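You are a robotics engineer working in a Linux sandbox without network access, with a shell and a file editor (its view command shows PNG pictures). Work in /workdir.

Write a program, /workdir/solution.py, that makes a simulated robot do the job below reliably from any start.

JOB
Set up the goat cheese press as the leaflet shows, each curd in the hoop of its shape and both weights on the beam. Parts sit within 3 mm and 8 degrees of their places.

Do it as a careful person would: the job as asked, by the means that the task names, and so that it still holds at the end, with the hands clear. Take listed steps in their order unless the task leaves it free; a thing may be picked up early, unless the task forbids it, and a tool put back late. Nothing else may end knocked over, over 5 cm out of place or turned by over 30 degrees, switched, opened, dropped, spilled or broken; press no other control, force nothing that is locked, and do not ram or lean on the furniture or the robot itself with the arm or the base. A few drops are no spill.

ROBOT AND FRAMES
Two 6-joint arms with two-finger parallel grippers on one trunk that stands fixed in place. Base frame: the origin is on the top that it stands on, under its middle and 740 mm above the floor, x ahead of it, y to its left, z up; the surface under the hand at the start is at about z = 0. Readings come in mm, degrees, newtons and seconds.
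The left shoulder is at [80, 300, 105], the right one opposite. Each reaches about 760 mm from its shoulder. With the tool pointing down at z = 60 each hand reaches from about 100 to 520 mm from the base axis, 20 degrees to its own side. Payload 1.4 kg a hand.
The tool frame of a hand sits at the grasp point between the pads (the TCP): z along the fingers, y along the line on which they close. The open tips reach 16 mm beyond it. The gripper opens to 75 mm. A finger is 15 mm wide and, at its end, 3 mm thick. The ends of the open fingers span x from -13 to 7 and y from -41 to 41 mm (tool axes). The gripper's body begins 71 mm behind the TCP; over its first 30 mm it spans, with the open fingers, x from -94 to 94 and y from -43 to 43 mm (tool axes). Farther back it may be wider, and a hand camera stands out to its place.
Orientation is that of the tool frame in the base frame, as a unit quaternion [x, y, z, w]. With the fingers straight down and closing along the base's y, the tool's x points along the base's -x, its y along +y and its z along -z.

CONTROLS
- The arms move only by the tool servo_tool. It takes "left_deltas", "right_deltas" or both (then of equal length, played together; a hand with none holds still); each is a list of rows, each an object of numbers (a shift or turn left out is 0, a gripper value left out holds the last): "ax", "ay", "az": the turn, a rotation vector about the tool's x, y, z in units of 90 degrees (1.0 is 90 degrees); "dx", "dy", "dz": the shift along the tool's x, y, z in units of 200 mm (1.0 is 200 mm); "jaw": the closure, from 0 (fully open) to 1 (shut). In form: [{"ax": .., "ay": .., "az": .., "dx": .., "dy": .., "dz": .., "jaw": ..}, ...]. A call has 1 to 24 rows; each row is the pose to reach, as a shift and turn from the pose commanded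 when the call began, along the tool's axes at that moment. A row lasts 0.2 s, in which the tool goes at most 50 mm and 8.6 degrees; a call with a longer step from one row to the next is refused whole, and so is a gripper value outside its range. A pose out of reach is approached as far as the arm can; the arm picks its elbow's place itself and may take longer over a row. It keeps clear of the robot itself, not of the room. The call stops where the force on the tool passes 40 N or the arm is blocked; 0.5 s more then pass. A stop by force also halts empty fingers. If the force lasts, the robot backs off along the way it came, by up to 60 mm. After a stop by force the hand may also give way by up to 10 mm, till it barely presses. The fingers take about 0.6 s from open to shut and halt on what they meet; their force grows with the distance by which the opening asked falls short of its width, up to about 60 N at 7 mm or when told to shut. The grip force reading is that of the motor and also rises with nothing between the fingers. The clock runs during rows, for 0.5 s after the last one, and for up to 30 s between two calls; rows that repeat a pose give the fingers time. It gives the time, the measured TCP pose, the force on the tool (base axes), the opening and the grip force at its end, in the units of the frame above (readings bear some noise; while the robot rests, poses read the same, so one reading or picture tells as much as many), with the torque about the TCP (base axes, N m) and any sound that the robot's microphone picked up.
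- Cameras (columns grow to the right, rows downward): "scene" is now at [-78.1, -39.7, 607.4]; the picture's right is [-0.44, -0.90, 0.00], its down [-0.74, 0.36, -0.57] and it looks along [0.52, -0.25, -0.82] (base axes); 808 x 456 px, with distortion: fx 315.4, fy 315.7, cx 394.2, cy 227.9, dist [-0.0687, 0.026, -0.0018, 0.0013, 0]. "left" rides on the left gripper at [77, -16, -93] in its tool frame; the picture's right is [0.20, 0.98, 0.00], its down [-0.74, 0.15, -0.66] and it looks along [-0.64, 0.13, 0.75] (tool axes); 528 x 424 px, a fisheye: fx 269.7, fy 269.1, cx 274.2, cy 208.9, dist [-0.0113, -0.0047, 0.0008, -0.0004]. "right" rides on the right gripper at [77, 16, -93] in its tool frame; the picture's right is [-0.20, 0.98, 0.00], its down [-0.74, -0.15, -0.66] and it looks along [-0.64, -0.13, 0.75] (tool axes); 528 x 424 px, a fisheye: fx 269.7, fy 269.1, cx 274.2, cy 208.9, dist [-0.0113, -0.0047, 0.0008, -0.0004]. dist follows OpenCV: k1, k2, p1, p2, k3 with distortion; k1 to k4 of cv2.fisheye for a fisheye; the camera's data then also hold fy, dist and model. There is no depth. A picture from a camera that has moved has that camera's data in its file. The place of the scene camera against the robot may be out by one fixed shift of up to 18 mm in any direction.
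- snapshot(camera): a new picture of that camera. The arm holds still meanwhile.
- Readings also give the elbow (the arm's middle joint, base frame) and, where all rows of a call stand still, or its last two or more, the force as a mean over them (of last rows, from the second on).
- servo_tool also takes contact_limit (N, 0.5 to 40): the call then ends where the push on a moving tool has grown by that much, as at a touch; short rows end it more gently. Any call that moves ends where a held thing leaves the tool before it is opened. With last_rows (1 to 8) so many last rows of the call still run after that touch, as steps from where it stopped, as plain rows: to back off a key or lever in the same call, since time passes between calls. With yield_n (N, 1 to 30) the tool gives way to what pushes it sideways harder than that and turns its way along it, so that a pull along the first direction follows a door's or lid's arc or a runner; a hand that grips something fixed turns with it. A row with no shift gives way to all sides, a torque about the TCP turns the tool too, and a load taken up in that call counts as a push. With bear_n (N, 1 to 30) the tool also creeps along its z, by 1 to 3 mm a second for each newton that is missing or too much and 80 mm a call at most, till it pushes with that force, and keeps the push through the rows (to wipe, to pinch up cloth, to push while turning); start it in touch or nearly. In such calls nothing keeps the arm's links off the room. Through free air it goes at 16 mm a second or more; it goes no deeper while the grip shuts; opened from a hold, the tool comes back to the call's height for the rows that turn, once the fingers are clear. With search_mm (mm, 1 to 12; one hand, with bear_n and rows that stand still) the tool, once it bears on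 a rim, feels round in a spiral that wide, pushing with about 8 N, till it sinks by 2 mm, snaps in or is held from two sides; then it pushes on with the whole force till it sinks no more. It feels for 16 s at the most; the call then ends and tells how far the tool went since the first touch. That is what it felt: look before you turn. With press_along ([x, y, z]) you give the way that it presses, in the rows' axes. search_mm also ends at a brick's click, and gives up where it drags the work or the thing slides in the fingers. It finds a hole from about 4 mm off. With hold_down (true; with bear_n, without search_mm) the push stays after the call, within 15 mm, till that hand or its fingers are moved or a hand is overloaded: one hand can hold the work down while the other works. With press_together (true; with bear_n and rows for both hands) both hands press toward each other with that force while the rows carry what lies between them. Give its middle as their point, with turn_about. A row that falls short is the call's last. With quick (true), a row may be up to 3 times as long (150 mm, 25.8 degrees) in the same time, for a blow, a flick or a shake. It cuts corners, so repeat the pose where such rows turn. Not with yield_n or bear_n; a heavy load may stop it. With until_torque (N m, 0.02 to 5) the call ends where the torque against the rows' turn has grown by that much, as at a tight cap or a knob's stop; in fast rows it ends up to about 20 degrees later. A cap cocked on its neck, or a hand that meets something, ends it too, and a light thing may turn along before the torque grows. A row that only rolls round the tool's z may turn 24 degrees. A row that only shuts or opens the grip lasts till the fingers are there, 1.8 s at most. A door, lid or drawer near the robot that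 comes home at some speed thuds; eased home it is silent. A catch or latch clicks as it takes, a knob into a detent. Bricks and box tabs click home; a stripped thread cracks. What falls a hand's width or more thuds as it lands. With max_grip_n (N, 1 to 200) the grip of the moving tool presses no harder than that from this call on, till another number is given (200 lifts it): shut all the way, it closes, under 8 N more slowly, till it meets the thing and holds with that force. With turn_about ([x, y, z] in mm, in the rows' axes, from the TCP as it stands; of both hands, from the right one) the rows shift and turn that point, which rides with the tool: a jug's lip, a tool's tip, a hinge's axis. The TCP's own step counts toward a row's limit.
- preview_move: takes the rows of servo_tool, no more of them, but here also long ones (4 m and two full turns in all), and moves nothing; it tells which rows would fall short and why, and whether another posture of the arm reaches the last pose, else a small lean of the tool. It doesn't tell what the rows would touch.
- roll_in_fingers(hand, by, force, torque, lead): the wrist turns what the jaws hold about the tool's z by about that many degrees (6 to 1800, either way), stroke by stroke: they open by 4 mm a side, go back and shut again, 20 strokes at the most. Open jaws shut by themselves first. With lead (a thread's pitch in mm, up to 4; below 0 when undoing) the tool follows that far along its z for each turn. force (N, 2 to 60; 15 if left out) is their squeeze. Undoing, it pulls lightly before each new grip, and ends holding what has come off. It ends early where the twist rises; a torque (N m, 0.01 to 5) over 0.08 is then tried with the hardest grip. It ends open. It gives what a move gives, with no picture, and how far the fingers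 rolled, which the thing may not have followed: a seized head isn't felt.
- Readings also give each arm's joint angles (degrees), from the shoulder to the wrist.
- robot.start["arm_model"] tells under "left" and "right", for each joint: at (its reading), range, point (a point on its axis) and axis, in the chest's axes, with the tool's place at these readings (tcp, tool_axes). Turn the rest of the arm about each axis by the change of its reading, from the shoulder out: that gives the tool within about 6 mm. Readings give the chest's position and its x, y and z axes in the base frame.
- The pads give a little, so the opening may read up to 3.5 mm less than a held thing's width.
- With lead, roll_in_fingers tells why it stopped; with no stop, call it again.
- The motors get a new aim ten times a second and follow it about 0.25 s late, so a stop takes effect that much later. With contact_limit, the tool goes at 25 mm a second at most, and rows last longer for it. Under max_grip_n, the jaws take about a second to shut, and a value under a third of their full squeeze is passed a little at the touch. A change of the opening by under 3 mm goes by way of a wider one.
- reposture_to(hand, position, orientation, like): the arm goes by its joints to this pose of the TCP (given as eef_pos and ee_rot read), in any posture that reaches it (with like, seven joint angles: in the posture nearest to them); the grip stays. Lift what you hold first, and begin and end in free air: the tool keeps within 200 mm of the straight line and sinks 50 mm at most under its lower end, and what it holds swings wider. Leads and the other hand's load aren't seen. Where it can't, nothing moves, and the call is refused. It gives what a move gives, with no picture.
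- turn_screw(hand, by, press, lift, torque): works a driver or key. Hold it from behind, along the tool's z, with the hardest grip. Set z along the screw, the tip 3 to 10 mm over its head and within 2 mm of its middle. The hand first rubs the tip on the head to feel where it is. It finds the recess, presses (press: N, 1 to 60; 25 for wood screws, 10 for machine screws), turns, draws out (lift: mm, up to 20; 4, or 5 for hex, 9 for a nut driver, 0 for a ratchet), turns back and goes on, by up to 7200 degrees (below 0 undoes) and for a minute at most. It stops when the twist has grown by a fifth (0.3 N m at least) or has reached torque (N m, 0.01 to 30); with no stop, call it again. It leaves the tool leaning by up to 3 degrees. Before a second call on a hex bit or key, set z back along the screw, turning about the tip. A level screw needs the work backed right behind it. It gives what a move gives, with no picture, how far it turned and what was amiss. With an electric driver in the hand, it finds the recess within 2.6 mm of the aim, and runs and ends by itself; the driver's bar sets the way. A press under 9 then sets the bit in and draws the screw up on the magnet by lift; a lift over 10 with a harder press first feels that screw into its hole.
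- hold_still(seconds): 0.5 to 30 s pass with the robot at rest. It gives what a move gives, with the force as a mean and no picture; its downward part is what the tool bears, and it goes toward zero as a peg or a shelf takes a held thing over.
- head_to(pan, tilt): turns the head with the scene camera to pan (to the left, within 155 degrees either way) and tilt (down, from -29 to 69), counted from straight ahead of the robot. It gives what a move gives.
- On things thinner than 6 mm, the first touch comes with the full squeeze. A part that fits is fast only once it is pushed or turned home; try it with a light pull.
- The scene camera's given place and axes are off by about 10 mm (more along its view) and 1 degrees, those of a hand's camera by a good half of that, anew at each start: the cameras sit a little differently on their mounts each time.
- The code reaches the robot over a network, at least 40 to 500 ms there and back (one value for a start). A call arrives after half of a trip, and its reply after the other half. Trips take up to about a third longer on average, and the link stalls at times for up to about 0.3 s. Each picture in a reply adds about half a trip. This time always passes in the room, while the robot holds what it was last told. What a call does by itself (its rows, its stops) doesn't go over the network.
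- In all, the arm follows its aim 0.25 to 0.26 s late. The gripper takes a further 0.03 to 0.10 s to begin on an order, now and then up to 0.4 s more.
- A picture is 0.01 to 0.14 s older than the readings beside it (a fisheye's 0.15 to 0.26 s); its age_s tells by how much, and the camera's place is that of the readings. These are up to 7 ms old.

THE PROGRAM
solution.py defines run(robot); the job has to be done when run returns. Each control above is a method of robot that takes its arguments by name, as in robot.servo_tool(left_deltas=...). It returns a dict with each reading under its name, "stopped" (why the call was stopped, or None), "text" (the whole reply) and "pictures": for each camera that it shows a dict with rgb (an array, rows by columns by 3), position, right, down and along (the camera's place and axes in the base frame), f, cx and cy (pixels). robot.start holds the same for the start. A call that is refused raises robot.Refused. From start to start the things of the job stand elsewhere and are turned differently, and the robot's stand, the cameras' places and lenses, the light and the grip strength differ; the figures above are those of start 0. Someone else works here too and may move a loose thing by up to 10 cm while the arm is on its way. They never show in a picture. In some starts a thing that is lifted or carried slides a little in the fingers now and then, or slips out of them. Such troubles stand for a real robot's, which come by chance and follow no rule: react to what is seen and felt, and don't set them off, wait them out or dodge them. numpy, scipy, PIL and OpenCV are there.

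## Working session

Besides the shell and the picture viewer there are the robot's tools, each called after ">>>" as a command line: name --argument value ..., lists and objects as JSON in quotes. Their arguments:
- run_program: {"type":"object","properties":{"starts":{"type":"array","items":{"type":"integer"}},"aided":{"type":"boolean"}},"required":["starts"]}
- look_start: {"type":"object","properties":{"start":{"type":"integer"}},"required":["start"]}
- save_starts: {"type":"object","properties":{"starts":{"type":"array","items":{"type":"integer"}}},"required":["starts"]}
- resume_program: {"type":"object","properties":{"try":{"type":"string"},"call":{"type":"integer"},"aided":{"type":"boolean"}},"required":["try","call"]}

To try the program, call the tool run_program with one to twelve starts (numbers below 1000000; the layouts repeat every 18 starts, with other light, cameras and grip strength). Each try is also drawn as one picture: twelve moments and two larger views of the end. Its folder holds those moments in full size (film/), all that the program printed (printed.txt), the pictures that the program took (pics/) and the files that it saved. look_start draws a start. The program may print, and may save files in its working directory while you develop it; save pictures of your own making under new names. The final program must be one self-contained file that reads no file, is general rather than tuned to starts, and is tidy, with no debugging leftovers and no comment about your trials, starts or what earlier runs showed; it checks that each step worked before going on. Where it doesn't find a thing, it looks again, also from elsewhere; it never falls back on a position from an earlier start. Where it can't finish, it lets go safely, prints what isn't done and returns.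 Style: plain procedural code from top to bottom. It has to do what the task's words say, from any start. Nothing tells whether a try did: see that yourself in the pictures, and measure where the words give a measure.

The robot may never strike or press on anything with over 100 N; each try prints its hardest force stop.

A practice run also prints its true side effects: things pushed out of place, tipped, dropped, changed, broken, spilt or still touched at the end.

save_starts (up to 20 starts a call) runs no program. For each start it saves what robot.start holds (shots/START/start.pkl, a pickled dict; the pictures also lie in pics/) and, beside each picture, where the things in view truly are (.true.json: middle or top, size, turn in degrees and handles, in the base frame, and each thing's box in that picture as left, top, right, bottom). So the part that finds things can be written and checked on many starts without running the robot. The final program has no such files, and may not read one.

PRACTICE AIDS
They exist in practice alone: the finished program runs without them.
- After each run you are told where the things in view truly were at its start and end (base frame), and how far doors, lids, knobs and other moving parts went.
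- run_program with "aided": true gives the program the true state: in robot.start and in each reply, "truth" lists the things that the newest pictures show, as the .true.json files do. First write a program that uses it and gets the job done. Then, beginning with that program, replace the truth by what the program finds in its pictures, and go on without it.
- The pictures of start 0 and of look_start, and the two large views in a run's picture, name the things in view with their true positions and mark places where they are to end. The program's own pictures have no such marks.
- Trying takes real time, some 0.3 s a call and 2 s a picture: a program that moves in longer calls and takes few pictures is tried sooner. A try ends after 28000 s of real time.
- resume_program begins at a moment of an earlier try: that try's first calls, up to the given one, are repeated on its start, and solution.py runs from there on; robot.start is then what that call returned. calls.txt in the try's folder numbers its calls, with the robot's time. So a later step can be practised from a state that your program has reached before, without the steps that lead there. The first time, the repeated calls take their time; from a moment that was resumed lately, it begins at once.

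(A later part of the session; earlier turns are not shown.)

```bash
cd /workdir/dev; cat p1_geom.py
```

```text
"""Sets up the goat cheese press with the right arm.

The hand's readings are off by millimetres and degrees, so every picture of the hand camera is
matched against edge models of the parts. One Kalman filter holds the arm's calibration, the
poses of the parts and the pose of the part in the fingers. Lengths are in mm, angles in radians.
"""
import cv2
import numpy as np
from scipy.spatial import ConvexHull
from scipy.spatial.transform import Rotation

DEG = np.pi / 180
UP = np.array([0.0, 0.0, 1.0])
TOOL_DOWN = np.diag([-1.0, 1.0, -1.0])


# ---------------------------------------------------------------- poses

def turn(vector):
    return Rotation.from_rotvec(vector).as_matrix()


def turn_of(matrix):
    return Rotation.from_matrix(matrix).as_rotvec()


def pose(rotation, position):
    rotation, position = np.asarray(rotation, float), np.asarray(position, float)
    out = np.zeros(np.broadcast_shapes(rotation.shape[:-2], position.shape[:-1]) + (4, 4))
    out[..., :3, :3], out[..., :3, 3], out[..., 3, 3] = rotation, position, 1
    return out


def upright(x, y, z, yaw=0.0):
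    return pose(turn(UP * yaw), [x, y, z])


def inverse(T):
    back = np.swapaxes(T[..., :3, :3], -1, -2)
    return pose(back, -(back @ T[..., :3, 3:])[..., 0])


def carry(T, points):
    return points @ np.swapaxes(T[..., :3, :3], -1, -2) + T[..., None, :3, 3]


def nudge(step):
    """The pose of a six-vector (shift, turn)."""
    return pose(turn(step[..., 3:]), step[..., :3])


def step_of(T):
    return np.concatenate([T[..., :3, 3], turn_of(T[..., :3, :3])], -1)


def raised(T, height):
    return pose(T[:3, :3], T[:3, 3] + UP * height)


def yaw_of(T):
    return np.arctan2(T[1, 0] - T[0, 1], T[0, 0] + T[1, 1])


def tilt_of(T):
    return np.arccos(np.clip(T[2, 2], -1, 1))


def wrap(angle, period=2 * np.pi):
    return (angle + period / 2) % period - period / 2


def unit(vectors):
    return vectors / (np.linalg.norm(vectors, axis=-1, keepdims=True) + 1e-12)


def spread(shift, angle):
    """Six standard deviations from three in mm and three in degrees."""
    return np.concatenate([np.broadcast_to(shift, 3), np.broadcast_to(angle, 3) * DEG])


# ---------------------------------------------------------------- models of the parts

# Outlines are (half length, half width, corner radius); a radius of None is an ellipse.
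SHAPES = {'round': (28.55, 28.55, None), 'oval': (35.1, 22.6, None), 'square': (26.15, 26.15, 10.5)}
SYMMETRY = {'round': 0.0, 'oval': np.pi, 'square': np.pi / 2}
RING_PLACES = {'round': -78.0, 'oval': 1.1, 'square': 78.0}
SLAB_TOP, ROD_TOP, ROD_PLACE, PEG_PLACE = 22.0, 152.0, 140.0, 45.0
TRAY_FLOOR, BOARD_TOP = 4.0, 8.0

# Colours of top faces, as multiples of the table's colour.
WHITE, STEEL, CREAM = (2.3, 2.2, 2.1), (1.45, 1.4, 1.35), (2.3, 2.05, 1.6)
BLUE, WOOD, BROWN, BLACK = (0.75, 1.1, 1.75), (2.0, 1.45, 0.9), (1.2, 0.78, 0.58), (0.5, 0.48, 0.49)


def circle(radius):
    return (radius, radius, None)


def outline(shape, offset, counts):
    """Points and outward normals round a shape that has grown by offset."""
    a, b, r = shape
    if r is None:
        t = (np.arange(counts[0]) + 0.5) * 2 * np.pi / counts[0]
        a, b = a + offset, b + offset
        return np.c_[a * np.cos(t), b * np.sin(t)], unit(np.c_[b * np.cos(t), a * np.sin(t)])
    r = max(r + offset, 0) if r else 0
    half = np.array([a, b]) + offset
    points, normals = [], []
    for side, corner in enumerate([(1, 1), (-1, 1), (-1, -1), (1, -1)]):
        out = np.array([np.cos(side * np.pi / 2), np.sin(side * np.pi / 2)])
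        n = counts[1 - side % 2]
        along = ((np.arange(n) + 0.5) / n * 2 - 1) * (half[1 - side % 2] - r)
        points.append(out * half[side % 2] + np.outer(along, [-out[1], out[0]]))
        normals.append(np.tile(out, (n, 1)))
        if r:
            t = (side + (np.arange(counts[2]) + 0.5) / counts[2]) * np.pi / 2
            arc = np.c_[np.cos(t), np.sin(t)]
            points.append((half - r) * corner + r * arc)
            normals.append(arc)
    return np.vstack(points), np.vstack(normals)


def new_model(symmetry, mass, colour):
    return dict(rings=[], walls=[], solids=[], skin=[], symmetry=symmetry, mass=mass, colour=colour)


def add_edges(model, shape, counts, profile, centre=(0, 0), colour=None, skip=()):
    """Adds the edges of a profile of (offset, height) swept round a shape.

    The profile runs up the outside and then inward; its two ends only give directions."""
    colour = colour or model['colour']
    profile = np.array(profile, float)
    faces = unit(np.diff(profile, axis=0))[:, ::-1] * [1, -1]
    for i in range(1, len(profile) - 1):
        offset, z = profile[i]
        if faces[i, 0] > 0.99 and profile[i + 1, 1] - z > 5 and shape[2] != 0:
            points, normals = outline(shape, offset, (72,) if shape[2] is None else (1, 1, 16))
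            count = int(np.clip((profile[i + 1, 1] - z) // 5, 2, 14))
            heights = np.linspace(z, profile[i + 1, 1], count + 2)[1:-1]
            model['walls'].append((points + centre, normals, heights, colour))
        if i not in skip:
            points, normals = outline(shape, offset, counts)
            one = np.ones((len(points), 1))
            model['rings'].append(np.hstack([
                points + centre, z * one, normals[:, ::-1] * [-1, 1], 0 * one,
                normals * faces[i - 1, 0], faces[i - 1, 1] * one,
                normals * faces[i, 0], faces[i, 1] * one, one * colour]))


def add_solid(model, shape, offset, foot, top, centre=(0, 0), hole=None, colour=None):
    """Adds a prism, a little inside the true surface, that hides things and is in the hand's way."""
    def planes(grown):
        points, normals = outline(shape, grown, (24,) if shape[2] is None else (1, 1, 3))
        return np.c_[normals, 0 * normals[:, 0], -((points + centre) * normals).sum(1)]
    model['solids'].append(dict(
        planes=np.vstack([planes(offset - 0.5), [0, 0, -1, foot + 0.3], [0, 0, 1, 0.3 - top]]),
        hole=None if hole is None else planes(hole + 0.5), colour=colour or model['colour']))
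    counts = (16,) if shape[2] is None else (int(shape[0] // 5) + 1, int(shape[1] // 5) + 1, 1)
    points = outline(shape, offset, counts)[0] + centre
    model['skin'] += [np.c_[points, np.full(len(points), z)] for z in (foot, top)]


def finish(model, top_face, shade):
    """top_face is (shape, offset, height): the face by which the part is first found."""
    model['rings'], model['skin'] = np.vstack(model['rings']), np.vstack(model['skin'])
    model['height'] = model['skin'][:, 2].max()
    model['radius'] = np.hypot(*model['skin'][:, :2].T).max() + 2
    model['top_face'], model['shade'] = top_face, shade
    return model


def leaflet_model():
    """A sheet that leans back along its own y, with its foot on the x axis."""
    m, up_sheet = new_model(2 * np.pi, 0.1, WHITE), np.array([0, 150.0, 260.0])
    face = unit(np.cross([1, 0, 0], up_sheet))
    corners = np.array([(x, 0, 4.5) for x in (-210, 210, 210, -210)]) + np.outer([0, 0, 1, 1], up_sheet)
    planes = [np.r_[face, -face @ corners[0] + 0.5], np.r_[-face, face @ corners[0] - 60]]
    for a, b in zip(corners, np.roll(corners, -1, 0)):
        out = unit(np.cross(b - a, face))
        points = np.linspace(a, b, 32)[1:-1]
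        m['rings'].append(np.hstack([points, np.tile(np.r_[unit(b - a), -face, face, WHITE], (30, 1))]))
        m['skin'].append(points)
        planes.append(np.r_[out, -out @ a + 0.5])
    m['solids'].append(dict(planes=np.array(planes), hole=None, colour=WHITE))
    return finish(m, ((210, 20, 0), 0, 0), 'white')


def build_models():
    models = {'leaflet': leaflet_model()}

    m, slab = new_model(np.pi, 2.2, WHITE), (157.8, 59.8, 0)
    add_edges(m, slab, (44, 18), [(-9, 1.5), (0, 1.5), (0, 21.8), (-9, 21.8)])
    add_solid(m, slab, 0, 1.5, 21.8)
    for at in [(ROD_PLACE, 0), (-ROD_PLACE, 0)]:
        add_edges(m, circle(5), (10,), [(3, 25), (0, 25), (0, 148), (-1.9, ROD_TOP), (-5, ROD_TOP)],
                  at, STEEL, skip=(1, 2))
        add_edges(m, circle(8.7), (12,), [(-3, 22), (0, 22), (0, 25), (-3, 25)], at, STEEL, skip=(2,))
        add_solid(m, circle(5), 0, 22, ROD_TOP - 1, at, colour=STEEL)
    for at in [(90, 54.4), (-90, 54.4), (90, -54.4), (-90, -54.4), (124.7, 25), (-124.7, -25)]:
        add_edges(m, circle(2.9), (8,), [(-1, 22), (0, 22), (0, 28), (-1, 28)], at, STEEL, skip=(1, 2))
    models['base'] = finish(m, (slab, 0, 22), 'white')

    m, rim = new_model(2 * np.pi, 0.2, WHITE), (121.0, 50.3, 13.2)
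    add_edges(m, rim, (32, 12, 3), [(-9, 1.5), (0, 1.5), (0, 15), (-4, 15), (-4, 4.4), (-9, 4.4)])
    for name, shape in SHAPES.items():
        add_edges(m, shape, (32,) if shape[2] is None else (6, 6, 2),
                  [(4.2, 4), (4.2, 7), (2.8, 7), (1, 5.4), (1, 4), (-5, 4)], (RING_PLACES[name], 0), skip=(2,))
        add_solid(m, shape, 4.2, TRAY_FLOOR, 7, (RING_PLACES[name], 0), hole=1.2)
    add_solid(m, rim, 0, 1.5, 15, hole=-4)
    add_solid(m, rim, 0, 1.5, TRAY_FLOOR)
    models['tray'] = finish(m, (rim, 0, 15), 'white')

    m, bar = new_model(np.pi, 0.17, WOOD), (158.0, 24.0, 0)
    add_edges(m, bar, (50, 8), [(-9, 1.2), (0, 1.2), (0, 16), (-9, 16)])
    add_solid(m, bar, 0, 1.2, 16)
    for side in (1, -1):
        add_edges(m, circle(5.6), (14,), [(3, 16), (0, 16), (0, 0)], (side * ROD_PLACE, 0))
        add_edges(m, circle(4.2), (10,), [(3, 16), (0, 16), (0, 37), (-2, 37)], (side * PEG_PLACE, 0), STEEL,
                  skip=(2,))
        add_solid(m, circle(4.2), 0, 16, 40, (side * PEG_PLACE, 0), colour=STEEL)
    models['beam'] = finish(m, (bar, 0, 16), 'wood')

    m, plank = new_model(np.pi, 0.1, BROWN), (124.4, 42.0, 0)
    add_edges(m, plank, (30, 12), [(-9, 1.5), (0, 1.5), (0, BOARD_TOP), (-9, BOARD_TOP)])
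    add_solid(m, plank, 0, 1.5, BOARD_TOP)
    models['board'] = finish(m, (plank, 0, BOARD_TOP), 'brown')

    m = new_model(0.0, 0.5, BLACK)
    add_edges(m, circle(27.35), (40,), [(-9, 1.3), (0, 1.3), (0, 29.8), (-9, 29.8)])
    add_edges(m, circle(7.2), (14,), [(3, 29.8), (0, 29.8), (0, 0)])
    add_solid(m, circle(27.35), 0, 1.3, 29.8)
    models['first weight'] = models['second weight'] = finish(m, (circle(27.35), 0, 25), 'black')

    for name, shape in SHAPES.items():
        counts = (48,) if shape[2] is None else (8, 8, 4)
        m = new_model(SYMMETRY[name], 0.04, BLUE)
        add_edges(m, shape, counts, [(-9, 1.4), (0, 1.4), (0, 7.2), (-4, 7.2), (-4, 13.2), (-5.8, 15), (-15, 15)])
        add_solid(m, shape, 0, 1.4, 7.2)
        add_solid(m, shape, -4, 7, 13.6)
        models[name + ' plate'] = finish(m, (shape, 0, 9), 'blue')

        m = new_model(SYMMETRY[name], 0.03, WHITE)
        add_edges(m, shape, counts, [(-9, 0.7), (0, 0.7), (0, 50), (-2.4, 50), (-2.4, 0.7), (0, 0.7)], skip=(4,))
        add_solid(m, shape, 0, 0.7, 50, hole=-2.4)
        models[name + ' hoop'] = finish(m, (shape, -1.2, 50), 'rim')

        m = new_model(SYMMETRY[name], 0.06, CREAM)
        add_edges(m, shape, counts, [(-15, 3.3), (-4.3, 3.3), (-4.3, 26.9), (-6.8, 30), (-15, 30)])
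        add_solid(m, shape, -4.3, 3.3, 26.9)
        add_solid(m, shape, -6.8, 0, 30)
        models[name + ' curd'] = finish(m, (shape, -4.3, 28), 'cream')

        m = new_model(SYMMETRY[name], 0.03, WOOD)
        add_edges(m, shape, counts, [(-15, 3), (-3.9, 3), (-3.9, 12.3), (-15, 12.3)])
        add_edges(m, circle(10.9), (20,), [(5, 12.3), (0, 12.3), (0, 40), (-5, 40)])
        add_solid(m, shape, -3.9, 3, 12.3)
        add_solid(m, circle(10.9), 0, 12, 40)
        models[name + ' follower'] = finish(m, (shape, -3.9, 12), 'wood')
    return models


MODELS = build_models()
NAMES = list(MODELS)

PINCH = np.array([0.5, 0.0, 12.0])
# The finger on the tool's +y side, with y counted from its pad: two convex pieces.
FINGER_PIECES = [
    np.array([(7, 0, 16.5), (7, 3, 16), (-5, 0, 16), (-5, 3, 15), (7, 7.5, -11), (7, 0, -11),
              (-30, 0, -11), (-30, 4, -11)], float),
    np.array([(7, 7.5, -11), (7, 0, -11), (-30, 0, -11), (-30, 4, -11), (7, 25.5, -52), (7, 26, -66),
              (7, 0, -66), (-62, 0, -48), (-62, 20, -60), (-62, 0, -66)], float)]
FINGER_PLANES = [ConvexHull(piece).equations for piece in FINGER_PIECES]
# Stretches of its outline that the hand camera sees, as (from, to, number of points).
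FINGER_EDGES = [((6.9, 3.8, 10.4), (7.1, 6.8, -7.3), 8), ((7.1, 9.2, -15.5), (7.1, 22.2, -46.5), 14),
                ((6.9, 1.7, 16.4), (6.9, 1.7, 16.4), 1), ((4.0, 0.3, 16.4), (-2.5, -0.1, 15.4), 3),
                ((-6.5, -0.1, 13.1), (-32.6, 1.2, -15.4), 16)]


def gripper_model(opening):
    """The fingers and their rail as solids, a little too large, for hiding edges."""
    solids = []
    for side in (1, -1):
        for planes in FINGER_PLANES:
            planes = planes * [1, side, 1, 1]
            planes[:, 3] -= planes[:, 1] * side * opening / 2 + 1.2
            solids.append(dict(planes=planes, hole=None, colour=BLACK))
    rail = [(1, 0, 0, -12), (-1, 0, 0, -94), (0, 1, 0, -70), (0, -1, 0, -70), (0, 0, 1, 60), (0, 0, -1, -200)]
    solids.append(dict(planes=np.array(rail, float), hole=None, colour=BLACK))
    return dict(solids=solids, radius=400, height=0)


def gripper_balls(opening):
    """Balls (x, y, z, radius) in the tool frame that stand for the hand when ways are planned."""
    finger = [(5, 1.5, 14.5, 1.8), (-3, 1.5, 14, 1.8), (5, 2, 7, 2.3), (-10, 2, 6, 2.3), (4, 3, -1, 3),
              (-17, 2, -2, 3), (3, 4, -10, 4), (-11, 3, -10, 4), (-25, 3, -11, 4), (1, 7, -21, 6),
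              (-15, 5, -21, 6), (-33, 4, -22, 6), (0, 11, -32, 7), (-14, 9, -32, 7), (-28, 7, -32, 7),
              (-42, 6, -33, 7), (0, 15, -42, 7), (-14, 13, -43, 8), (-30, 10, -44, 9), (-49, 9, -44, 9),
              (0, 18.5, -52, 7), (0, 19, -62, 7), (-14, 17, -58, 9), (-30, 16, -60, 10), (-50, 15, -60, 11),
              (-5, 17, -74, 10), (-25, 17, -76, 10), (-50, 17, -76, 10), (-75, 17, -76, 11)]
    finger = np.array(finger, float) + [0, opening / 2, 0, 0]
    body = [(x, y, -86, 16) for x in (-80, -57, -33, -9) for y in (-32, -11, 11, 32)]
    sliders = [(x, y, -69, 10) for x in (-84, -66, -48, -20, -2) for y in (-32, -16, 0, 16, 32)]
    motor = [(-44.5, 0, z, 33) for z in (-110, -135, -160)] + [(-95, 0, -166, 32)]
    camera = [(82, 17, -98, 19), (60, 13, -106, 11), (40, 10, -113, 10), (20, 7, -120, 10), (0, 4, -127, 10)]
    return np.vstack([finger, finger * [1, -1, 1, 1], body, sliders, motor, camera])


# ---------------------------------------------------------------- the arm

CAL_SIZE = 22
# Joint offsets, sag of joints 2 to 5 per N m, the shift and turn of the foot and those of the hand.
CAL_MEAN = np.r_[np.zeros(6), np.array([0.05, 0.45, 0.45, 1.0]) * DEG, np.zeros(12)]
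CAL_SPREAD = np.r_[np.array([2, 1, 1, 3, 2.5, 3, 0.15, 0.15, 0.3, 1]) * DEG,
                   spread(15, 0.6), spread(0.7, 0.4)]


def read_arm(start):
    """The sizes and ranges of the right arm."""
    given = start['arm_model']['right']
    points = np.array(given['point']) + start['chest position']
    at, axes = np.radians(given['at']), np.array(given['tool_axes'])
    out = np.array([np.cos(at[0]), np.sin(at[0]), 0])
    fore = points[4] - points[3]
    tcp = np.array(given['tcp']) + start['chest position']
    tool = np.array([(tcp - points[6]) @ axes[0], 0, (tcp - points[5]) @ axes[2]])
    return dict(foot=points[0] * [1, 1, 0], shoulder=((points[1] - points[0]) @ out, points[1, 2]),
                upper=np.linalg.norm(points[3] - points[1]), fore=np.linalg.norm(fore),
                crook=np.arctan2(fore @ out, fore[2]) - at[1] - at[3], tool=tool,
                link=np.linalg.norm(tcp - tool @ axes - points[4]),
                ranges=np.radians(given['range'])[[0, 1, 3, 4, 5, 6]])


def forward(arm, q):
    """Tool poses of joint angles, with the places of shoulder, elbow, wrist joint and wrist."""
    q1, q2, q3, q4, q5, q6 = np.moveaxis(q, -1, 0)
    out = np.stack([np.cos(q1), np.sin(q1), 0 * q1], -1)
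    across = np.cross(UP, out)

    def pointing(pitch):
        return out * np.sin(pitch)[..., None] + UP * np.cos(pitch)[..., None]
    shoulder = arm['foot'] + out * arm['shoulder'][0] + UP * arm['shoulder'][1]
    elbow = shoulder + arm['upper'] * pointing(q2)
    joint = elbow + arm['fore'] * pointing(q2 + q3 + arm['crook'])
    link = pointing(q2 + q3 + q4)
    wrist = joint + arm['link'] * link
    z = link * np.sin(q5)[..., None] + across * np.cos(q5)[..., None]
    x0 = np.cross(across, link)
    x = x0 * np.cos(q6)[..., None] + np.cross(z, x0) * np.sin(q6)[..., None]
    axes = np.stack([x, np.cross(z, x), z], -1)
    return pose(axes, wrist + axes @ arm['tool']), np.stack([shoulder, elbow, joint, wrist], -2)


def joints_for(arm, T):
    """Joint angles of tool poses, and how far they keep from their ends (below 0: out of reach)."""
    x, z = T[..., :3, 0], T[..., :3, 2]
    wrist = T[..., :3, 3] - T[..., :3, :3] @ arm['tool'] - arm['foot']
    q1 = np.arctan2(wrist[..., 1], wrist[..., 0])
    out = np.stack([np.cos(q1), np.sin(q1), 0 * q1], -1)
    across = np.cross(UP, out)
    q5 = np.arccos(np.clip((z * across).sum(-1), -1, 1))
    pitch = np.arctan2((z * out).sum(-1), z[..., 2]) % (2 * np.pi)
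    x0 = out * np.cos(pitch)[..., None] - UP * np.sin(pitch)[..., None]
    q6 = np.arctan2((x * np.cross(z, x0)).sum(-1), (x * x0).sum(-1))
    r = (wrist * out).sum(-1) - arm['link'] * np.sin(pitch) - arm['shoulder'][0]
    h = wrist[..., 2] - arm['link'] * np.cos(pitch) - arm['shoulder'][1]
    a, b = arm['upper'], arm['fore']
    bend = np.arccos(np.clip((r * r + h * h - a * a - b * b) / (2 * a * b), -1, 1))
    q2 = np.arctan2(r, h) - np.arctan2(b * np.sin(bend), a + b * np.cos(bend))
    q3 = bend - arm['crook']
    q = np.stack([q1, q2, q3, pitch - q2 - q3, q5, q6], -1)
    room = np.minimum(q - arm['ranges'][:, 0], arm['ranges'][:, 1] - q).min(-1)
    return q, np.minimum(room, (bend - 12 * DEG) / 2)


def joint_errors(W, q, cal):
    """What the joints truly stand at, less their readings: fixed offsets and sag under weight."""
    T, places = forward(W['arm'], q)
    shoulder, elbow, joint, wrist = np.moveaxis(places, -2, 0)
    tcp = T[..., :3, 3]
    weights = [((shoulder + elbow) / 2, 1.2), ((elbow + joint) / 2, 1.0), (joint, 0.5),
               ((wrist + tcp) / 2, 0.9), (tcp, W['load'])]
    across = np.stack([-np.sin(q[..., 0]), np.cos(q[..., 0]), 0 * q[..., 0]], -1)
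    swing = np.cross(across, unit(wrist - joint))
    errors = cal[..., :6] + 0 * q
    for i, (at, axis, first) in enumerate([(shoulder, across, 0), (elbow, across, 1), (joint, across, 3),
                                           (wrist, swing, 3)]):
        torque = sum((np.cross(c - at, -UP) * axis).sum(-1) * mass for c, mass in weights[first:]) * 9.81e-3
        errors[..., 1 + i] += cal[..., 6 + i] * torque
    return errors


def calibrated(W, reading, cal):
    """The true tool pose that belongs to a read one."""
    q = joints_for(W['arm'], reading)[0]
    return nudge(cal[..., 10:16]) @ forward(W['arm'], q + joint_errors(W, q, cal))[0] @ nudge(cal[..., 16:22])


def calibration_slopes(W, reading, mount):
    """How a frame on the hand moves with each figure of the calibration."""
    steps = np.diag(CAL_SPREAD * 1e-3)
    here = calibrated(W, reading, W['cal']) @ mount
    return (step_of(inverse(here) @ calibrated(W, reading, W['cal'] + steps) @ mount) / steps.sum(1)[:, None]).T


def joints_to_read(W, T):
    """The joint readings at which the tool truly has the pose T, and their room."""
    cal = W['cal']
    true, room = joints_for(W['arm'], inverse(nudge(cal[10:16])) @ T @ inverse(nudge(cal[16:22]) @ nudge(W['play'])))
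    q = true - joint_errors(W, true - cal[:6], cal)
    ranges = W['arm']['ranges']
    bend = np.minimum(q[..., 2], true[..., 2]) + W['arm']['crook']
    return q, np.minimum(np.minimum(q - ranges[:, 0], ranges[:, 1] - q).min(-1), (bend - 12 * DEG) / 2)


def tool_pose(W):
    return calibrated(W, W['reading'], W['cal']) @ nudge(W['play'])


def part_pose(W, name):
    """The pose of a part in the room; that of a held part is kept in the tool frame."""
    return tool_pose(W) @ W['poses'][name] if name == W['held'] else W['poses'][name]
```

```bash
cd /workdir/dev; cat p2_see.py
```

```text
from p1_geom import *


# ---------------------------------------------------------------- pictures and edges
LEN=[0.5]

def view_of(picture):
    """A picture made ready for matching."""
    view = {key: picture[key] for key in ('f', 'fy', 'cx', 'cy', 'dist')}
    view['image'] = cv2.GaussianBlur(picture['rgb'].astype(np.float32), (0, 0), 0.6)
    view['soft'] = cv2.GaussianBlur(np.log(view['image'] + 8), (0, 0), 1.2)
    axes = np.array([picture['right'], picture['down'], picture['along']]).T
    view['given'] = pose(turn(turn_of(axes)), picture['position'])
    return view


def project(view, X):
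    """The fisheye's pixels of points in the camera's frame."""
    d, r = view['dist'], np.hypot(X[..., 0], X[..., 1]) + 1e-9
    t = np.arctan2(r, X[..., 2])
    scale = t * np.polyval([d[3], d[2], d[1], d[0], 1], t * t) / r
    return np.stack([view['f'] * X[..., 0] * scale + view['cx'], view['fy'] * X[..., 1] * scale + view['cy']], -1)


def in_picture(view, X):
    uv, size = project(view, X), np.array(view['image'].shape[1::-1])
    return (unit(X)[..., 2] > 0.52) & ((uv > 3) & (uv < size - 4)).all(-1)


def sample(image, uv):
    return cv2.remap(image, uv.astype(np.float32), None, cv2.INTER_LINEAR, borderMode=cv2.BORDER_REPLICATE)


def camera_pose(W):
    return tool_pose(W) @ W['mount']


def shade(upward):
    """How bright a face is, by how far it looks up."""
    return 0.62 + np.where(upward > 0, 0.38, 0.3) * upward


def through(planes, points, ways):
    """Where lines enter and leave a convex solid, and by which face they leave it."""
    slope = ways @ planes[:, :3].T
    at = -(points @ planes[:, :3].T + planes[:, 3]) / np.where(np.abs(slope) < 1e-9, 1e-9, slope)
    exits = np.where(slope > -1e-9, at, 1e6)
    return np.where(slope > -1e-9, -1e6, at).max(1), exits.min(1), exits.argmin(1)


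def bodies(W, but=None):
    """Everything that can hide a thing, as (model, pose)."""
    found = [(MODELS[name], part_pose(W, name)) for name in W['poses'] if name not in W['missing'] and name != but]
    return found + [(gripper_model(W['opening']), tool_pose(W))]


def cast(things, points, eye, own=None):
    """Tells which points are hidden from the eye, and the colour of what lies behind each.

    Rims other than those of the points' own model count as a little thicker and higher."""
    ways, lengths = unit(eye - points), np.linalg.norm(eye - points, axis=1)
    nearest, colours = np.full(len(points), -1e4), np.ones((len(points), 3))
    for model, T in things:
        middle = T[:3, 3] + T[:3, 2] * model['height'] / 2
        near = np.flatnonzero(np.linalg.norm(np.cross(middle - points, ways), axis=1)
                              < np.hypot(model['radius'], model['height'] / 2))
        local, way = carry(inverse(T), points[near]), ways[near] @ T[:3, :3]
        for solid in model['solids'] if len(near) else []:
            grown = np.array([0, 0, 0, 1.6 * (solid['hole'] is not None and model is not own)])
            enter, leave, face = through(solid['planes'] - grown, local, way)
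            upward = solid['planes'][face, 2]
            if solid['hole'] is not None:
                hole_enter, hole_leave, _ = through(solid['hole'] + grown, local, way)
                inside = (hole_leave >= leave) & (hole_enter < leave)
                leave, upward = np.where(inside, hole_enter, leave), np.where(inside, -0.5, upward)
            hit = (np.minimum(leave, lengths[near]) > enter) & (leave > nearest[near])
            nearest[near[hit]] = leave[hit]
            colours[near[hit]] = np.outer(shade(upward[hit]), solid['colour'])
    return nearest > 0.3, colours


def model_edges(model, eye):
    """Edge points that face the eye: places, tangents and the colours on both sides (nan: background)."""
    points, tangents, below, above, colour = np.split(model['rings'], 5, axis=1)
    facing = [(unit(eye - points) * normals).sum(1, keepdims=True) for normals in (below, above)]
    sides = [np.where(f > 0, shade(normals[:, 2:]) * colour, np.nan) for f, normals in zip(facing, (below, above))]
    rows = [np.hstack([points, tangents] + sides)[np.maximum(*facing)[:, 0] > 0.06]]
    for places, normals, heights, colour in model['walls']:
        f = ((eye[:2] - places) * normals).sum(1)
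        g = np.roll(f, -1)
        for i in np.flatnonzero((f > 0) != (g > 0)):
            at = places[i] + (places[(i + 1) % len(f)] - places[i]) * f[i] / (f[i] - g[i])
            rest = np.r_[0, 0, 1 if f[i] > 0 else -1, [np.nan] * 3, shade(0) * np.array(colour)]
            rows.append([np.r_[at, z, rest] for z in heights])
    return np.split(np.vstack(rows), 4, axis=1)


def visible_edges(W, view, name, seen_as):
    """The edges of a part that show when it has the pose seen_as in the camera, and their share of all."""
    camera, model = camera_pose(W), MODELS[name]
    points, tangents, first, second = model_edges(model, inverse(seen_as)[:3, 3])
    T, eye = camera @ seen_as, camera[:3, 3]
    own = cast([(model, T)], carry(T, points), eye, model)[0]
    keep = ~own & in_picture(view, carry(seen_as, points))
    hidden, behind = cast(bodies(W, name) + [(model, T)], carry(T, points[keep]), eye, model)
    first, second = (np.where(np.isnan(side[keep]), behind, side[keep]) for side in (first, second))
    contrast = (second - first) / (first + second) * 2
    telling = contrast - contrast.mean(1, keepdims=True) * (model['shade'] == 'blue')
    good = ~hidden & (np.linalg.norm(telling, axis=1) > 0.2)
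    return dict(points=points[keep][good], tangents=tangents[keep][good], contrast=contrast[good],
                lenience=LEN[0], share=(~hidden).sum() / max((~own).sum(), 1))


def edge_slopes(view, edges, seen_as):
    """Pixels and normals of edge points, and how they move along these with a nudge of their part."""
    X = carry(seen_as, edges['points'])
    uv = project(view, X)
    moves = (project(view, X[:, None] + 0.01 * seen_as[:3, :3].T) - uv[:, None]) / 0.01
    along = unit(np.einsum('nij,ni->nj', moves, edges['tangents']))
    normals = along[:, ::-1] * [1, -1]
    slopes = np.einsum('nij,nj->ni', moves, normals)
    return uv, normals, np.hstack([slopes, np.cross(edges['points'], slopes)])


def response(rise, edges):
    """How well changes of colour answer to those expected. Shadow and gloss may reverse the brightness."""
    expected = unit(edges['contrast'])
    reversal = np.maximum(-rise.mean(-1) * expected.sum(-1), 0)
    return (rise * expected).sum(-1) + (1 + edges['lenience']) * reversal


def measure_edges(view, edges, uv, normals, reach):
    """How far along its normal each edge lies in the picture, and how strong it is there."""
    s = np.arange(-reach - 0.75, reach + 0.76, 0.25)
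    lines, side = uv[:, None] + normals[:, None] * s[:, None], normals[:, None, ::-1] * [1, -1]
    profile = sum(sample(view['image'], lines + side * k) for k in (-1, 0, 1)) / 3
    rise = (profile[:, 6:] - profile[:, :-6]) / (profile.mean(1, keepdims=True) + 8)
    rise, s = response(rise.swapaxes(0, 1), edges).T, s[4:-4]
    before, here, after = rise[:, :-2], rise[:, 1:-1], rise[:, 2:]
    peaks = np.where((here >= after) & (here > before), here, 0)
    best = np.arange(len(uv)), (peaks * np.exp(-(s / reach) ** 2)).argmax(1)
    a, b, c = before[best], here[best], after[best]
    return s[best[1]] + np.clip((a - c) / np.minimum(a - 2 * b + c, -1e-9), -1, 1) / 8, np.maximum(peaks[best], 0)


def coarse_step(view, edges, seen_as, prior):
    """Searches a grid over the directions in which the pose is too uncertain for edges to be followed."""
    few = {key: edges[key][::len(edges['points']) // 90 + 1] for key in ('points', 'tangents', 'contrast')}
    few['lenience'] = 0
    uv, normals, slopes = edge_slopes(view, few, seen_as)
    root = np.linalg.cholesky(prior)
    pixels, directions = np.linalg.eigh(root.T @ slopes.T @ slopes @ root / len(uv))
    pixels = np.sqrt(np.maximum(pixels, 0))
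    if pixels.max() < 0.6:
        return np.zeros(6)
    spacing = 1.2
    while np.prod(2 * (3 * pixels // spacing) + 1) > 12000:
        spacing *= 1.1
    ticks = [np.arange(-(3 * p // spacing), 3 * p // spacing + 1) * spacing / max(p, 1e-6) for p in pixels]
    grid = np.stack(np.meshgrid(*ticks), -1).reshape(-1, 6)
    grid = grid[(grid ** 2).sum(1) < 12]
    steps = grid @ (root @ directions).T
    uv = project(view, carry(seen_as @ nudge(steps), few['points']))
    wide = normals * max(1.3, 0.7 * spacing)
    rise = response(sample(view['soft'], uv + wide) - sample(view['soft'], uv - wide), few)
    return steps[(np.clip(rise, -0.1, 0.3).mean(1) - 0.002 * (grid ** 2).sum(1)).argmax()]


def follow_edges(view, edges, seen_as, prior, step, reaches):
    """Nudges a pose till its edges lie on those of the picture.

    Gives the nudge, the information in the edges and the share of them that fit."""
    for reach in reaches:
        uv, normals, slopes = edge_slopes(view, edges, seen_as @ nudge(step))
        offsets, strength = measure_edges(view, edges, uv, normals, reach)
        change = np.zeros(6)
        for _ in range(4):
            misfit = offsets - slopes @ change
            weights = np.clip(strength / 0.2, 0, 1) / (1 + (misfit * 3 / reach) ** 2) / 0.7 ** 2
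            information = slopes.T @ (slopes * weights[:, None])
            change = np.linalg.solve(np.eye(6) + prior @ information, prior @ slopes.T @ (weights * offsets) - step)
        step = step_of(nudge(step) @ nudge(change))
    expected = np.minimum(np.linalg.norm(edges['contrast'], axis=1), 1)
    fits = (np.abs(misfit) < 1.1) & (strength > 0.03 + 0.08 * expected)
    return step, information, (fits * expected).sum() / expected.sum()


# ---------------------------------------------------------------- the filter

CAL, PLAY = slice(0, CAL_SIZE), slice(CAL_SIZE, CAL_SIZE + 6)
SLOTS = {name: slice(PLAY.stop + 6 * i, PLAY.stop + 6 * i + 6) for i, name in enumerate(NAMES)}
STATE_SIZE = PLAY.stop + 6 * len(NAMES)
PLAY_SPREAD = spread(0.7, 0.2)
FREE = spread([60, 60, 0.2], [0.1, 0.1, 30])
GOOD_FIT, SURE_FIT = 0.68, 0.76


def adjoint(T):
    """Carries a nudge of the frame T into the frame in which T is given."""
    R = T[:3, :3]
    return np.block([[R, np.cross(T[:3, 3], R.T).T], [0 * R, R]])


def loosened(W, slot, deviations):
    """A copy of the state in which one pose has this uncertainty and no tie to the rest."""
    cov = W['cov'].copy()
    cov[slot, :] = cov[:, slot] = 0
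    cov[slot, slot] = np.diag(deviations ** 2)
    return {**W, 'cov': cov}


def is_known(W, name):
    return name in W['poses'] and name not in W['missing']


def with_part(W, name, T, deviations):
    return {**loosened(W, SLOTS[name], deviations), 'poses': {**W['poses'], name: T}, 'missing': W['missing'] - {name}}


def shaken(W, slot, deviations):
    """A copy of the state in which one pose may have changed by this much."""
    cov = W['cov'].copy()
    cov[slot, slot] += np.diag(deviations ** 2)
    return {**W, 'cov': cov}


def slid(W, shift, angle):
    """A copy of the state in which the held part may have slid and turned between the pads."""
    cov, slot = W['cov'].copy(), SLOTS[W['held']]
    about = adjoint(inverse(W['poses'][W['held']]) @ pose(np.eye(3), PINCH))
    fall = np.r_[tool_pose(W)[2, :3] * [shift, 0, shift], 0, 0, 0]
    rest = np.diag(spread([shift / 3, shift / 8, shift / 3], [angle / 2, angle, angle / 3]) ** 2)
    cov[slot, slot] += about @ (np.outer(fall, fall) + rest) @ about.T
    return {**W, 'cov': cov}


def advanced(W, change):
    return {**W, 'cal': W['cal'] + change[CAL], 'play': W['play'] + change[PLAY],
            'poses': {name: T @ nudge(change[SLOTS[name]]) for name, T in W['poses'].items()}}


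def pose_in_camera(W, name):
    return inverse(camera_pose(W)) @ part_pose(W, name)


def view_slopes(W, name):
    """How the pose of a part in the camera is nudged by each figure of the state."""
    camera = np.zeros((6, STATE_SIZE))
    if name != W['held']:
        camera[:, CAL] = calibration_slopes(W, W['reading'], W['mount'])
        camera[:, PLAY] = adjoint(inverse(W['mount']))
    slopes = -adjoint(inverse(pose_in_camera(W, name))) @ camera
    slopes[:, SLOTS[name]] = np.eye(6)
    return slopes


def sight_noise(model, seen_as, edges):
    """The error of a pose that blur and the model's own faults leave, however many edges show."""
    middle = edges['points'].mean(0)
    sight = middle - inverse(seen_as)[:3, 3]
    blur = 0.1 + np.linalg.norm(sight) / 1200
    reach = np.maximum(edges['points'].std(0)[:2] * 1.4, 10)
    noise = np.diag(np.r_[[blur] * 3, blur / reach[::-1], blur / reach.max()] ** 2)
    noise[:3, :3] += np.outer(sight, sight) * (0.6 * blur / reach.max()) ** 2
    about = adjoint(pose(np.eye(3), middle))
    return about @ noise @ about.T


def match_part(W, view, name, window=None):
    """Fits one part to a picture. Gives the new state and how well it fits, or None if too little shows.

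    A window (along x, along y, round z) keeps the search near the part's place in the picture."""
    seen_as, model = pose_in_camera(W, name), MODELS[name]
    edges = visible_edges(W, view, name, seen_as)
    if len(edges['points']) < 14:
        return None
    slopes, noise = view_slopes(W, name), sight_noise(model, seen_as, edges)
    prior = near = slopes @ W['cov'] @ slopes.T + noise
    if window is not None:
        sight = edges['points'].mean(0) - inverse(seen_as)[:3, 3]
        across = np.eye(6)[[0, 1, 5]]
        across[:2, 2] = -sight[:2] / sight[2]
        near = np.linalg.inv(np.linalg.inv(prior) + across.T @ np.diag(np.power(window, -2.0)) @ across)
    step = follow_edges(view, edges, seen_as, near, coarse_step(view, edges, seen_as, near), (3, 2.5))[0]
    edges = visible_edges(W, view, name, seen_as @ nudge(step))
    if len(edges['points']) < 14:
        return None
    step, information, support = follow_edges(view, edges, seen_as, prior, step, (2.5, 2, 2))
    pull, ties = np.linalg.solve(prior, step), W['cov'] @ slopes.T
    goal, new = seen_as @ nudge(step - noise @ pull), advanced(W, ties @ pull)
    for _ in range(2 if np.abs(step[:3]).max() > 2 else 0):
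        new = advanced(new, ties @ np.linalg.solve(prior, step_of(inverse(pose_in_camera(new, name)) @ goal)))
    cov = W['cov'] - ties @ np.linalg.solve(np.eye(6) + information @ prior, information) @ ties.T
    new['cov'] = (cov + cov.T) / 2
    return dict(state=new, support=support, surprise=step @ pull, share=edges['share'], count=len(edges['points']),
                seen_as=seen_as @ nudge(step))


def convincing(match):
    return match is not None and match['support'] > GOOD_FIT and match['surprise'] < 22


def fit_mount(W, view):
    """Finds how the camera sits on the hand from the outline of the open fingers."""
    rows = []
    for side in (1, -1):
        for i, (a, b, count) in enumerate(FINGER_EDGES):
            points = (np.linspace(a, b, count) + [0, W['opening'] / 2, 0]) * [1, side, 1]
            way = unit(np.subtract(b, a)) * [1, side, 1] if count > 1 else np.array([0, -side, 0])
            rows.append(np.c_[points, np.tile(way * side * (1 if i < 2 else -1), (count, 1))])
    points, tangents = np.split(np.vstack(rows), 2, axis=1)
    edges = dict(points=points, tangents=tangents, contrast=np.ones_like(points), lenience=-1)
    seen_as, across = inverse(W['given mount']), adjoint(W['given mount'])
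    prior = across @ np.diag(spread(5, 0.6) ** 2) @ across.T
    step = coarse_step(view, edges, seen_as, prior)
    step, _, support = follow_edges(view, edges, seen_as, prior, step, (6, 4, 3, 2, 2))
    return inverse(seen_as @ nudge(step)), support


# ---------------------------------------------------------------- finding parts

AREA, CELL = np.array([[-20.0, -880.0], [800.0, 300.0]]), 2.5
CELLS = np.stack(np.meshgrid(*[np.arange(a, b, CELL) for a, b in AREA.T]), -1)


def ground_height(W, places, but=()):
    """The height of the highest known thing over each place of the table."""
    heights = np.zeros(len(places))
    for name in set(W['poses']) - W['missing'] - {W['held'], *but}:
        T = W['poses'][name]
        local = carry(inverse(T), np.c_[places, 0 * heights])
        for solid in MODELS[name]['solids']:
            if name != 'tray' or solid['hole'] is None:
                enter, leave, _ = through(solid['planes'], local, np.tile(T[2, :3], (len(places), 1)))
                heights = np.where(leave > enter, np.maximum(heights, leave), heights)
    return heights


def table_colour(W, view):
    places = CELLS[::10, ::10].reshape(-1, 2)
    points = np.c_[places, 0 * places[:, 0]][(np.abs(places - [320, -280]) < [240, 440]).all(1)]
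    camera = camera_pose(W)
    points = points[in_picture(view, carry(inverse(camera), points))]
    points = points[~cast(bodies(W), points, camera[:3, 3])[0]]
    if len(points) < 20:
        return None
    return np.median(sample(view['image'], project(view, carry(inverse(camera), points))[None])[0], axis=0)


def likeness_map(W, view, colour, height):
    """How much each cell of a level plane at this height looks like a top face of this colour."""
    X = carry(inverse(camera_pose(W)), np.dstack([CELLS, np.full(CELLS.shape[:2], height)]))
    off = np.log((sample(view['image'], project(view, X)) + 2) / (view['table'] * colour + 2))
    bright = off.mean(2)
    tint = ((off - bright[..., None]) ** 2).sum(2)
    return (np.exp(-tint / 0.05 - (bright / 0.42) ** 2) * in_picture(view, X)).astype(np.float32)


def template(model, yaw):
    """A kernel that answers to the part's top face: positive on it, negative round it."""
    shape, offset, _ = model['top_face']
    half = int((np.hypot(*shape[:2]) + 10) / CELL)

    def filled(grown):
        points = outline(shape, offset + grown, (32,) if shape[2] is None else (9, 9, 4))[0]
        if shape[2] == 0:
            points = np.array([(1, 1), (-1, 1), (-1, -1), (1, -1)]) * (np.array(shape[:2]) + grown)
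        fine = (points @ turn(UP * yaw)[:2, :2].T / CELL + half + 0.5) * 3 - 0.5
        image = cv2.fillConvexPoly(np.zeros((6 * half + 3,) * 2, np.float32), np.int32(fine * 16), 1, shift=4)
        return cv2.resize(image, (2 * half + 1,) * 2, interpolation=cv2.INTER_AREA)
    if model['shade'] == 'rim':
        on, off = filled(1.5) - filled(-1.5), filled(7) - filled(3) + filled(-3) - filled(-7)
    else:
        on, off = filled(0) - filled(-14), filled(8) - filled(1)
    return on / on.sum() - off / off.sum()


def candidates(W, view, name, floor):
    """Poses, best first, at which a part may stand on a floor of this height."""
    model = MODELS[name]
    likeness = likeness_map(W, view, model['colour'], floor + model['top_face'][2])
    period = min(model['symmetry'], np.pi)
    yaws = np.linspace(0, period, max(1, int(period * model['radius'] / 9)), endpoint=False) - period
    best, best_yaw = np.zeros_like(likeness), np.zeros_like(likeness)
    for yaw in yaws:
        score = cv2.filter2D(likeness, -1, template(model, yaw), borderType=cv2.BORDER_CONSTANT)
        best_yaw[score > best] = yaw
        best = np.maximum(best, score)
    peaks = (best > 0.13) & (best == cv2.dilate(best, np.ones((13, 13))))
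    places, scores, yaws = CELLS[peaks], best[peaks], best_yaw[peaks]
    free = np.abs(ground_height(W, places, [name]) - floor) < 3
    camera = camera_pose(W)
    tops = np.c_[places, np.full(len(places), floor + model['top_face'][2])]
    free &= ~cast(bodies(W), tops, camera[:3, 3])[0] | (model['radius'] > 100)
    poses = [upright(*places[i], floor, yaws[i]) for i in np.argsort(-scores) if free[i]][:3]
    if name == 'tray':
        return poses + [T @ upright(0, 0, 0, np.pi) for T in poses]
    return [T @ upright(0, -20, 0) for T in poses] if name == 'leaflet' else poses


def standing_where_seen(W, name, seen_as, floor):
    """The upright pose on a floor that lies on the same line of sight as seen_as."""
    camera, half = camera_pose(W), MODELS[name]['top_face'][2]
    T = camera @ seen_as
    sight = T[:3, 3] + T[:3, 2] * half - camera[:3, 3]
    return upright(*(camera[:3, 3] + sight * (floor + half - camera[2, 3]) / sight[2])[:2], floor, yaw_of(T))


def find_parts(W, view, names, floors=None):
    """Looks all over the picture for parts whose places aren't known. The best matches are taken first."""
    view['table'] = table_colour(W, view)
    found = []
    for name in names if view['table'] is not None else []:
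        on_board = name.endswith('curd')
        if on_board and not is_known(W, 'board'):
            continue
        radius = MODELS[name]['radius']
        window = (max(3, radius / 12), 3, np.clip(300 / radius, 1.5, 8) * DEG)
        for floor in floors or ((BOARD_TOP, 0) if on_board else (0,)):
            for T in candidates(W, view, name, floor):
                match = match_part(with_part(W, name, T, FREE), view, name, window)
                if convincing(match) and match['support'] > SURE_FIT and match['share'] > 0.55:
                    found.append((match['support'], name, match['seen_as'], floor))
    for _, name, seen_as, floor in sorted(found, key=lambda entry: -entry[0]):
        T = standing_where_seen(W, name, seen_as, floor)
        if not is_known(W, name) and ground_height(W, T[None, :2, 3])[0] < floor + 3:
            match = match_part(with_part(W, name, T, FREE), view, name, (1, 1, DEG))
            W = match['state'] if convincing(match) else W
    return W


def follow_parts(W, view):
    """Updates the state from all known parts in a picture. Gives it with each part's match."""
    counts = {name: len(visible_edges(W, view, name, pose_in_camera(W, name))['points'])
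              for name in W['poses'] if is_known(W, name)}
    waiting, matches = sorted((name for name in counts if counts[name] > 20), key=counts.get, reverse=True), {}
    for _ in range(2):
        before = len(waiting)
        for name in list(waiting):
            matches[name] = match_part(W, view, name)
            if convincing(matches[name]):
                W = matches[name]['state']
                waiting.remove(name)
        if len(waiting) == before:
            break
    return W, matches
```

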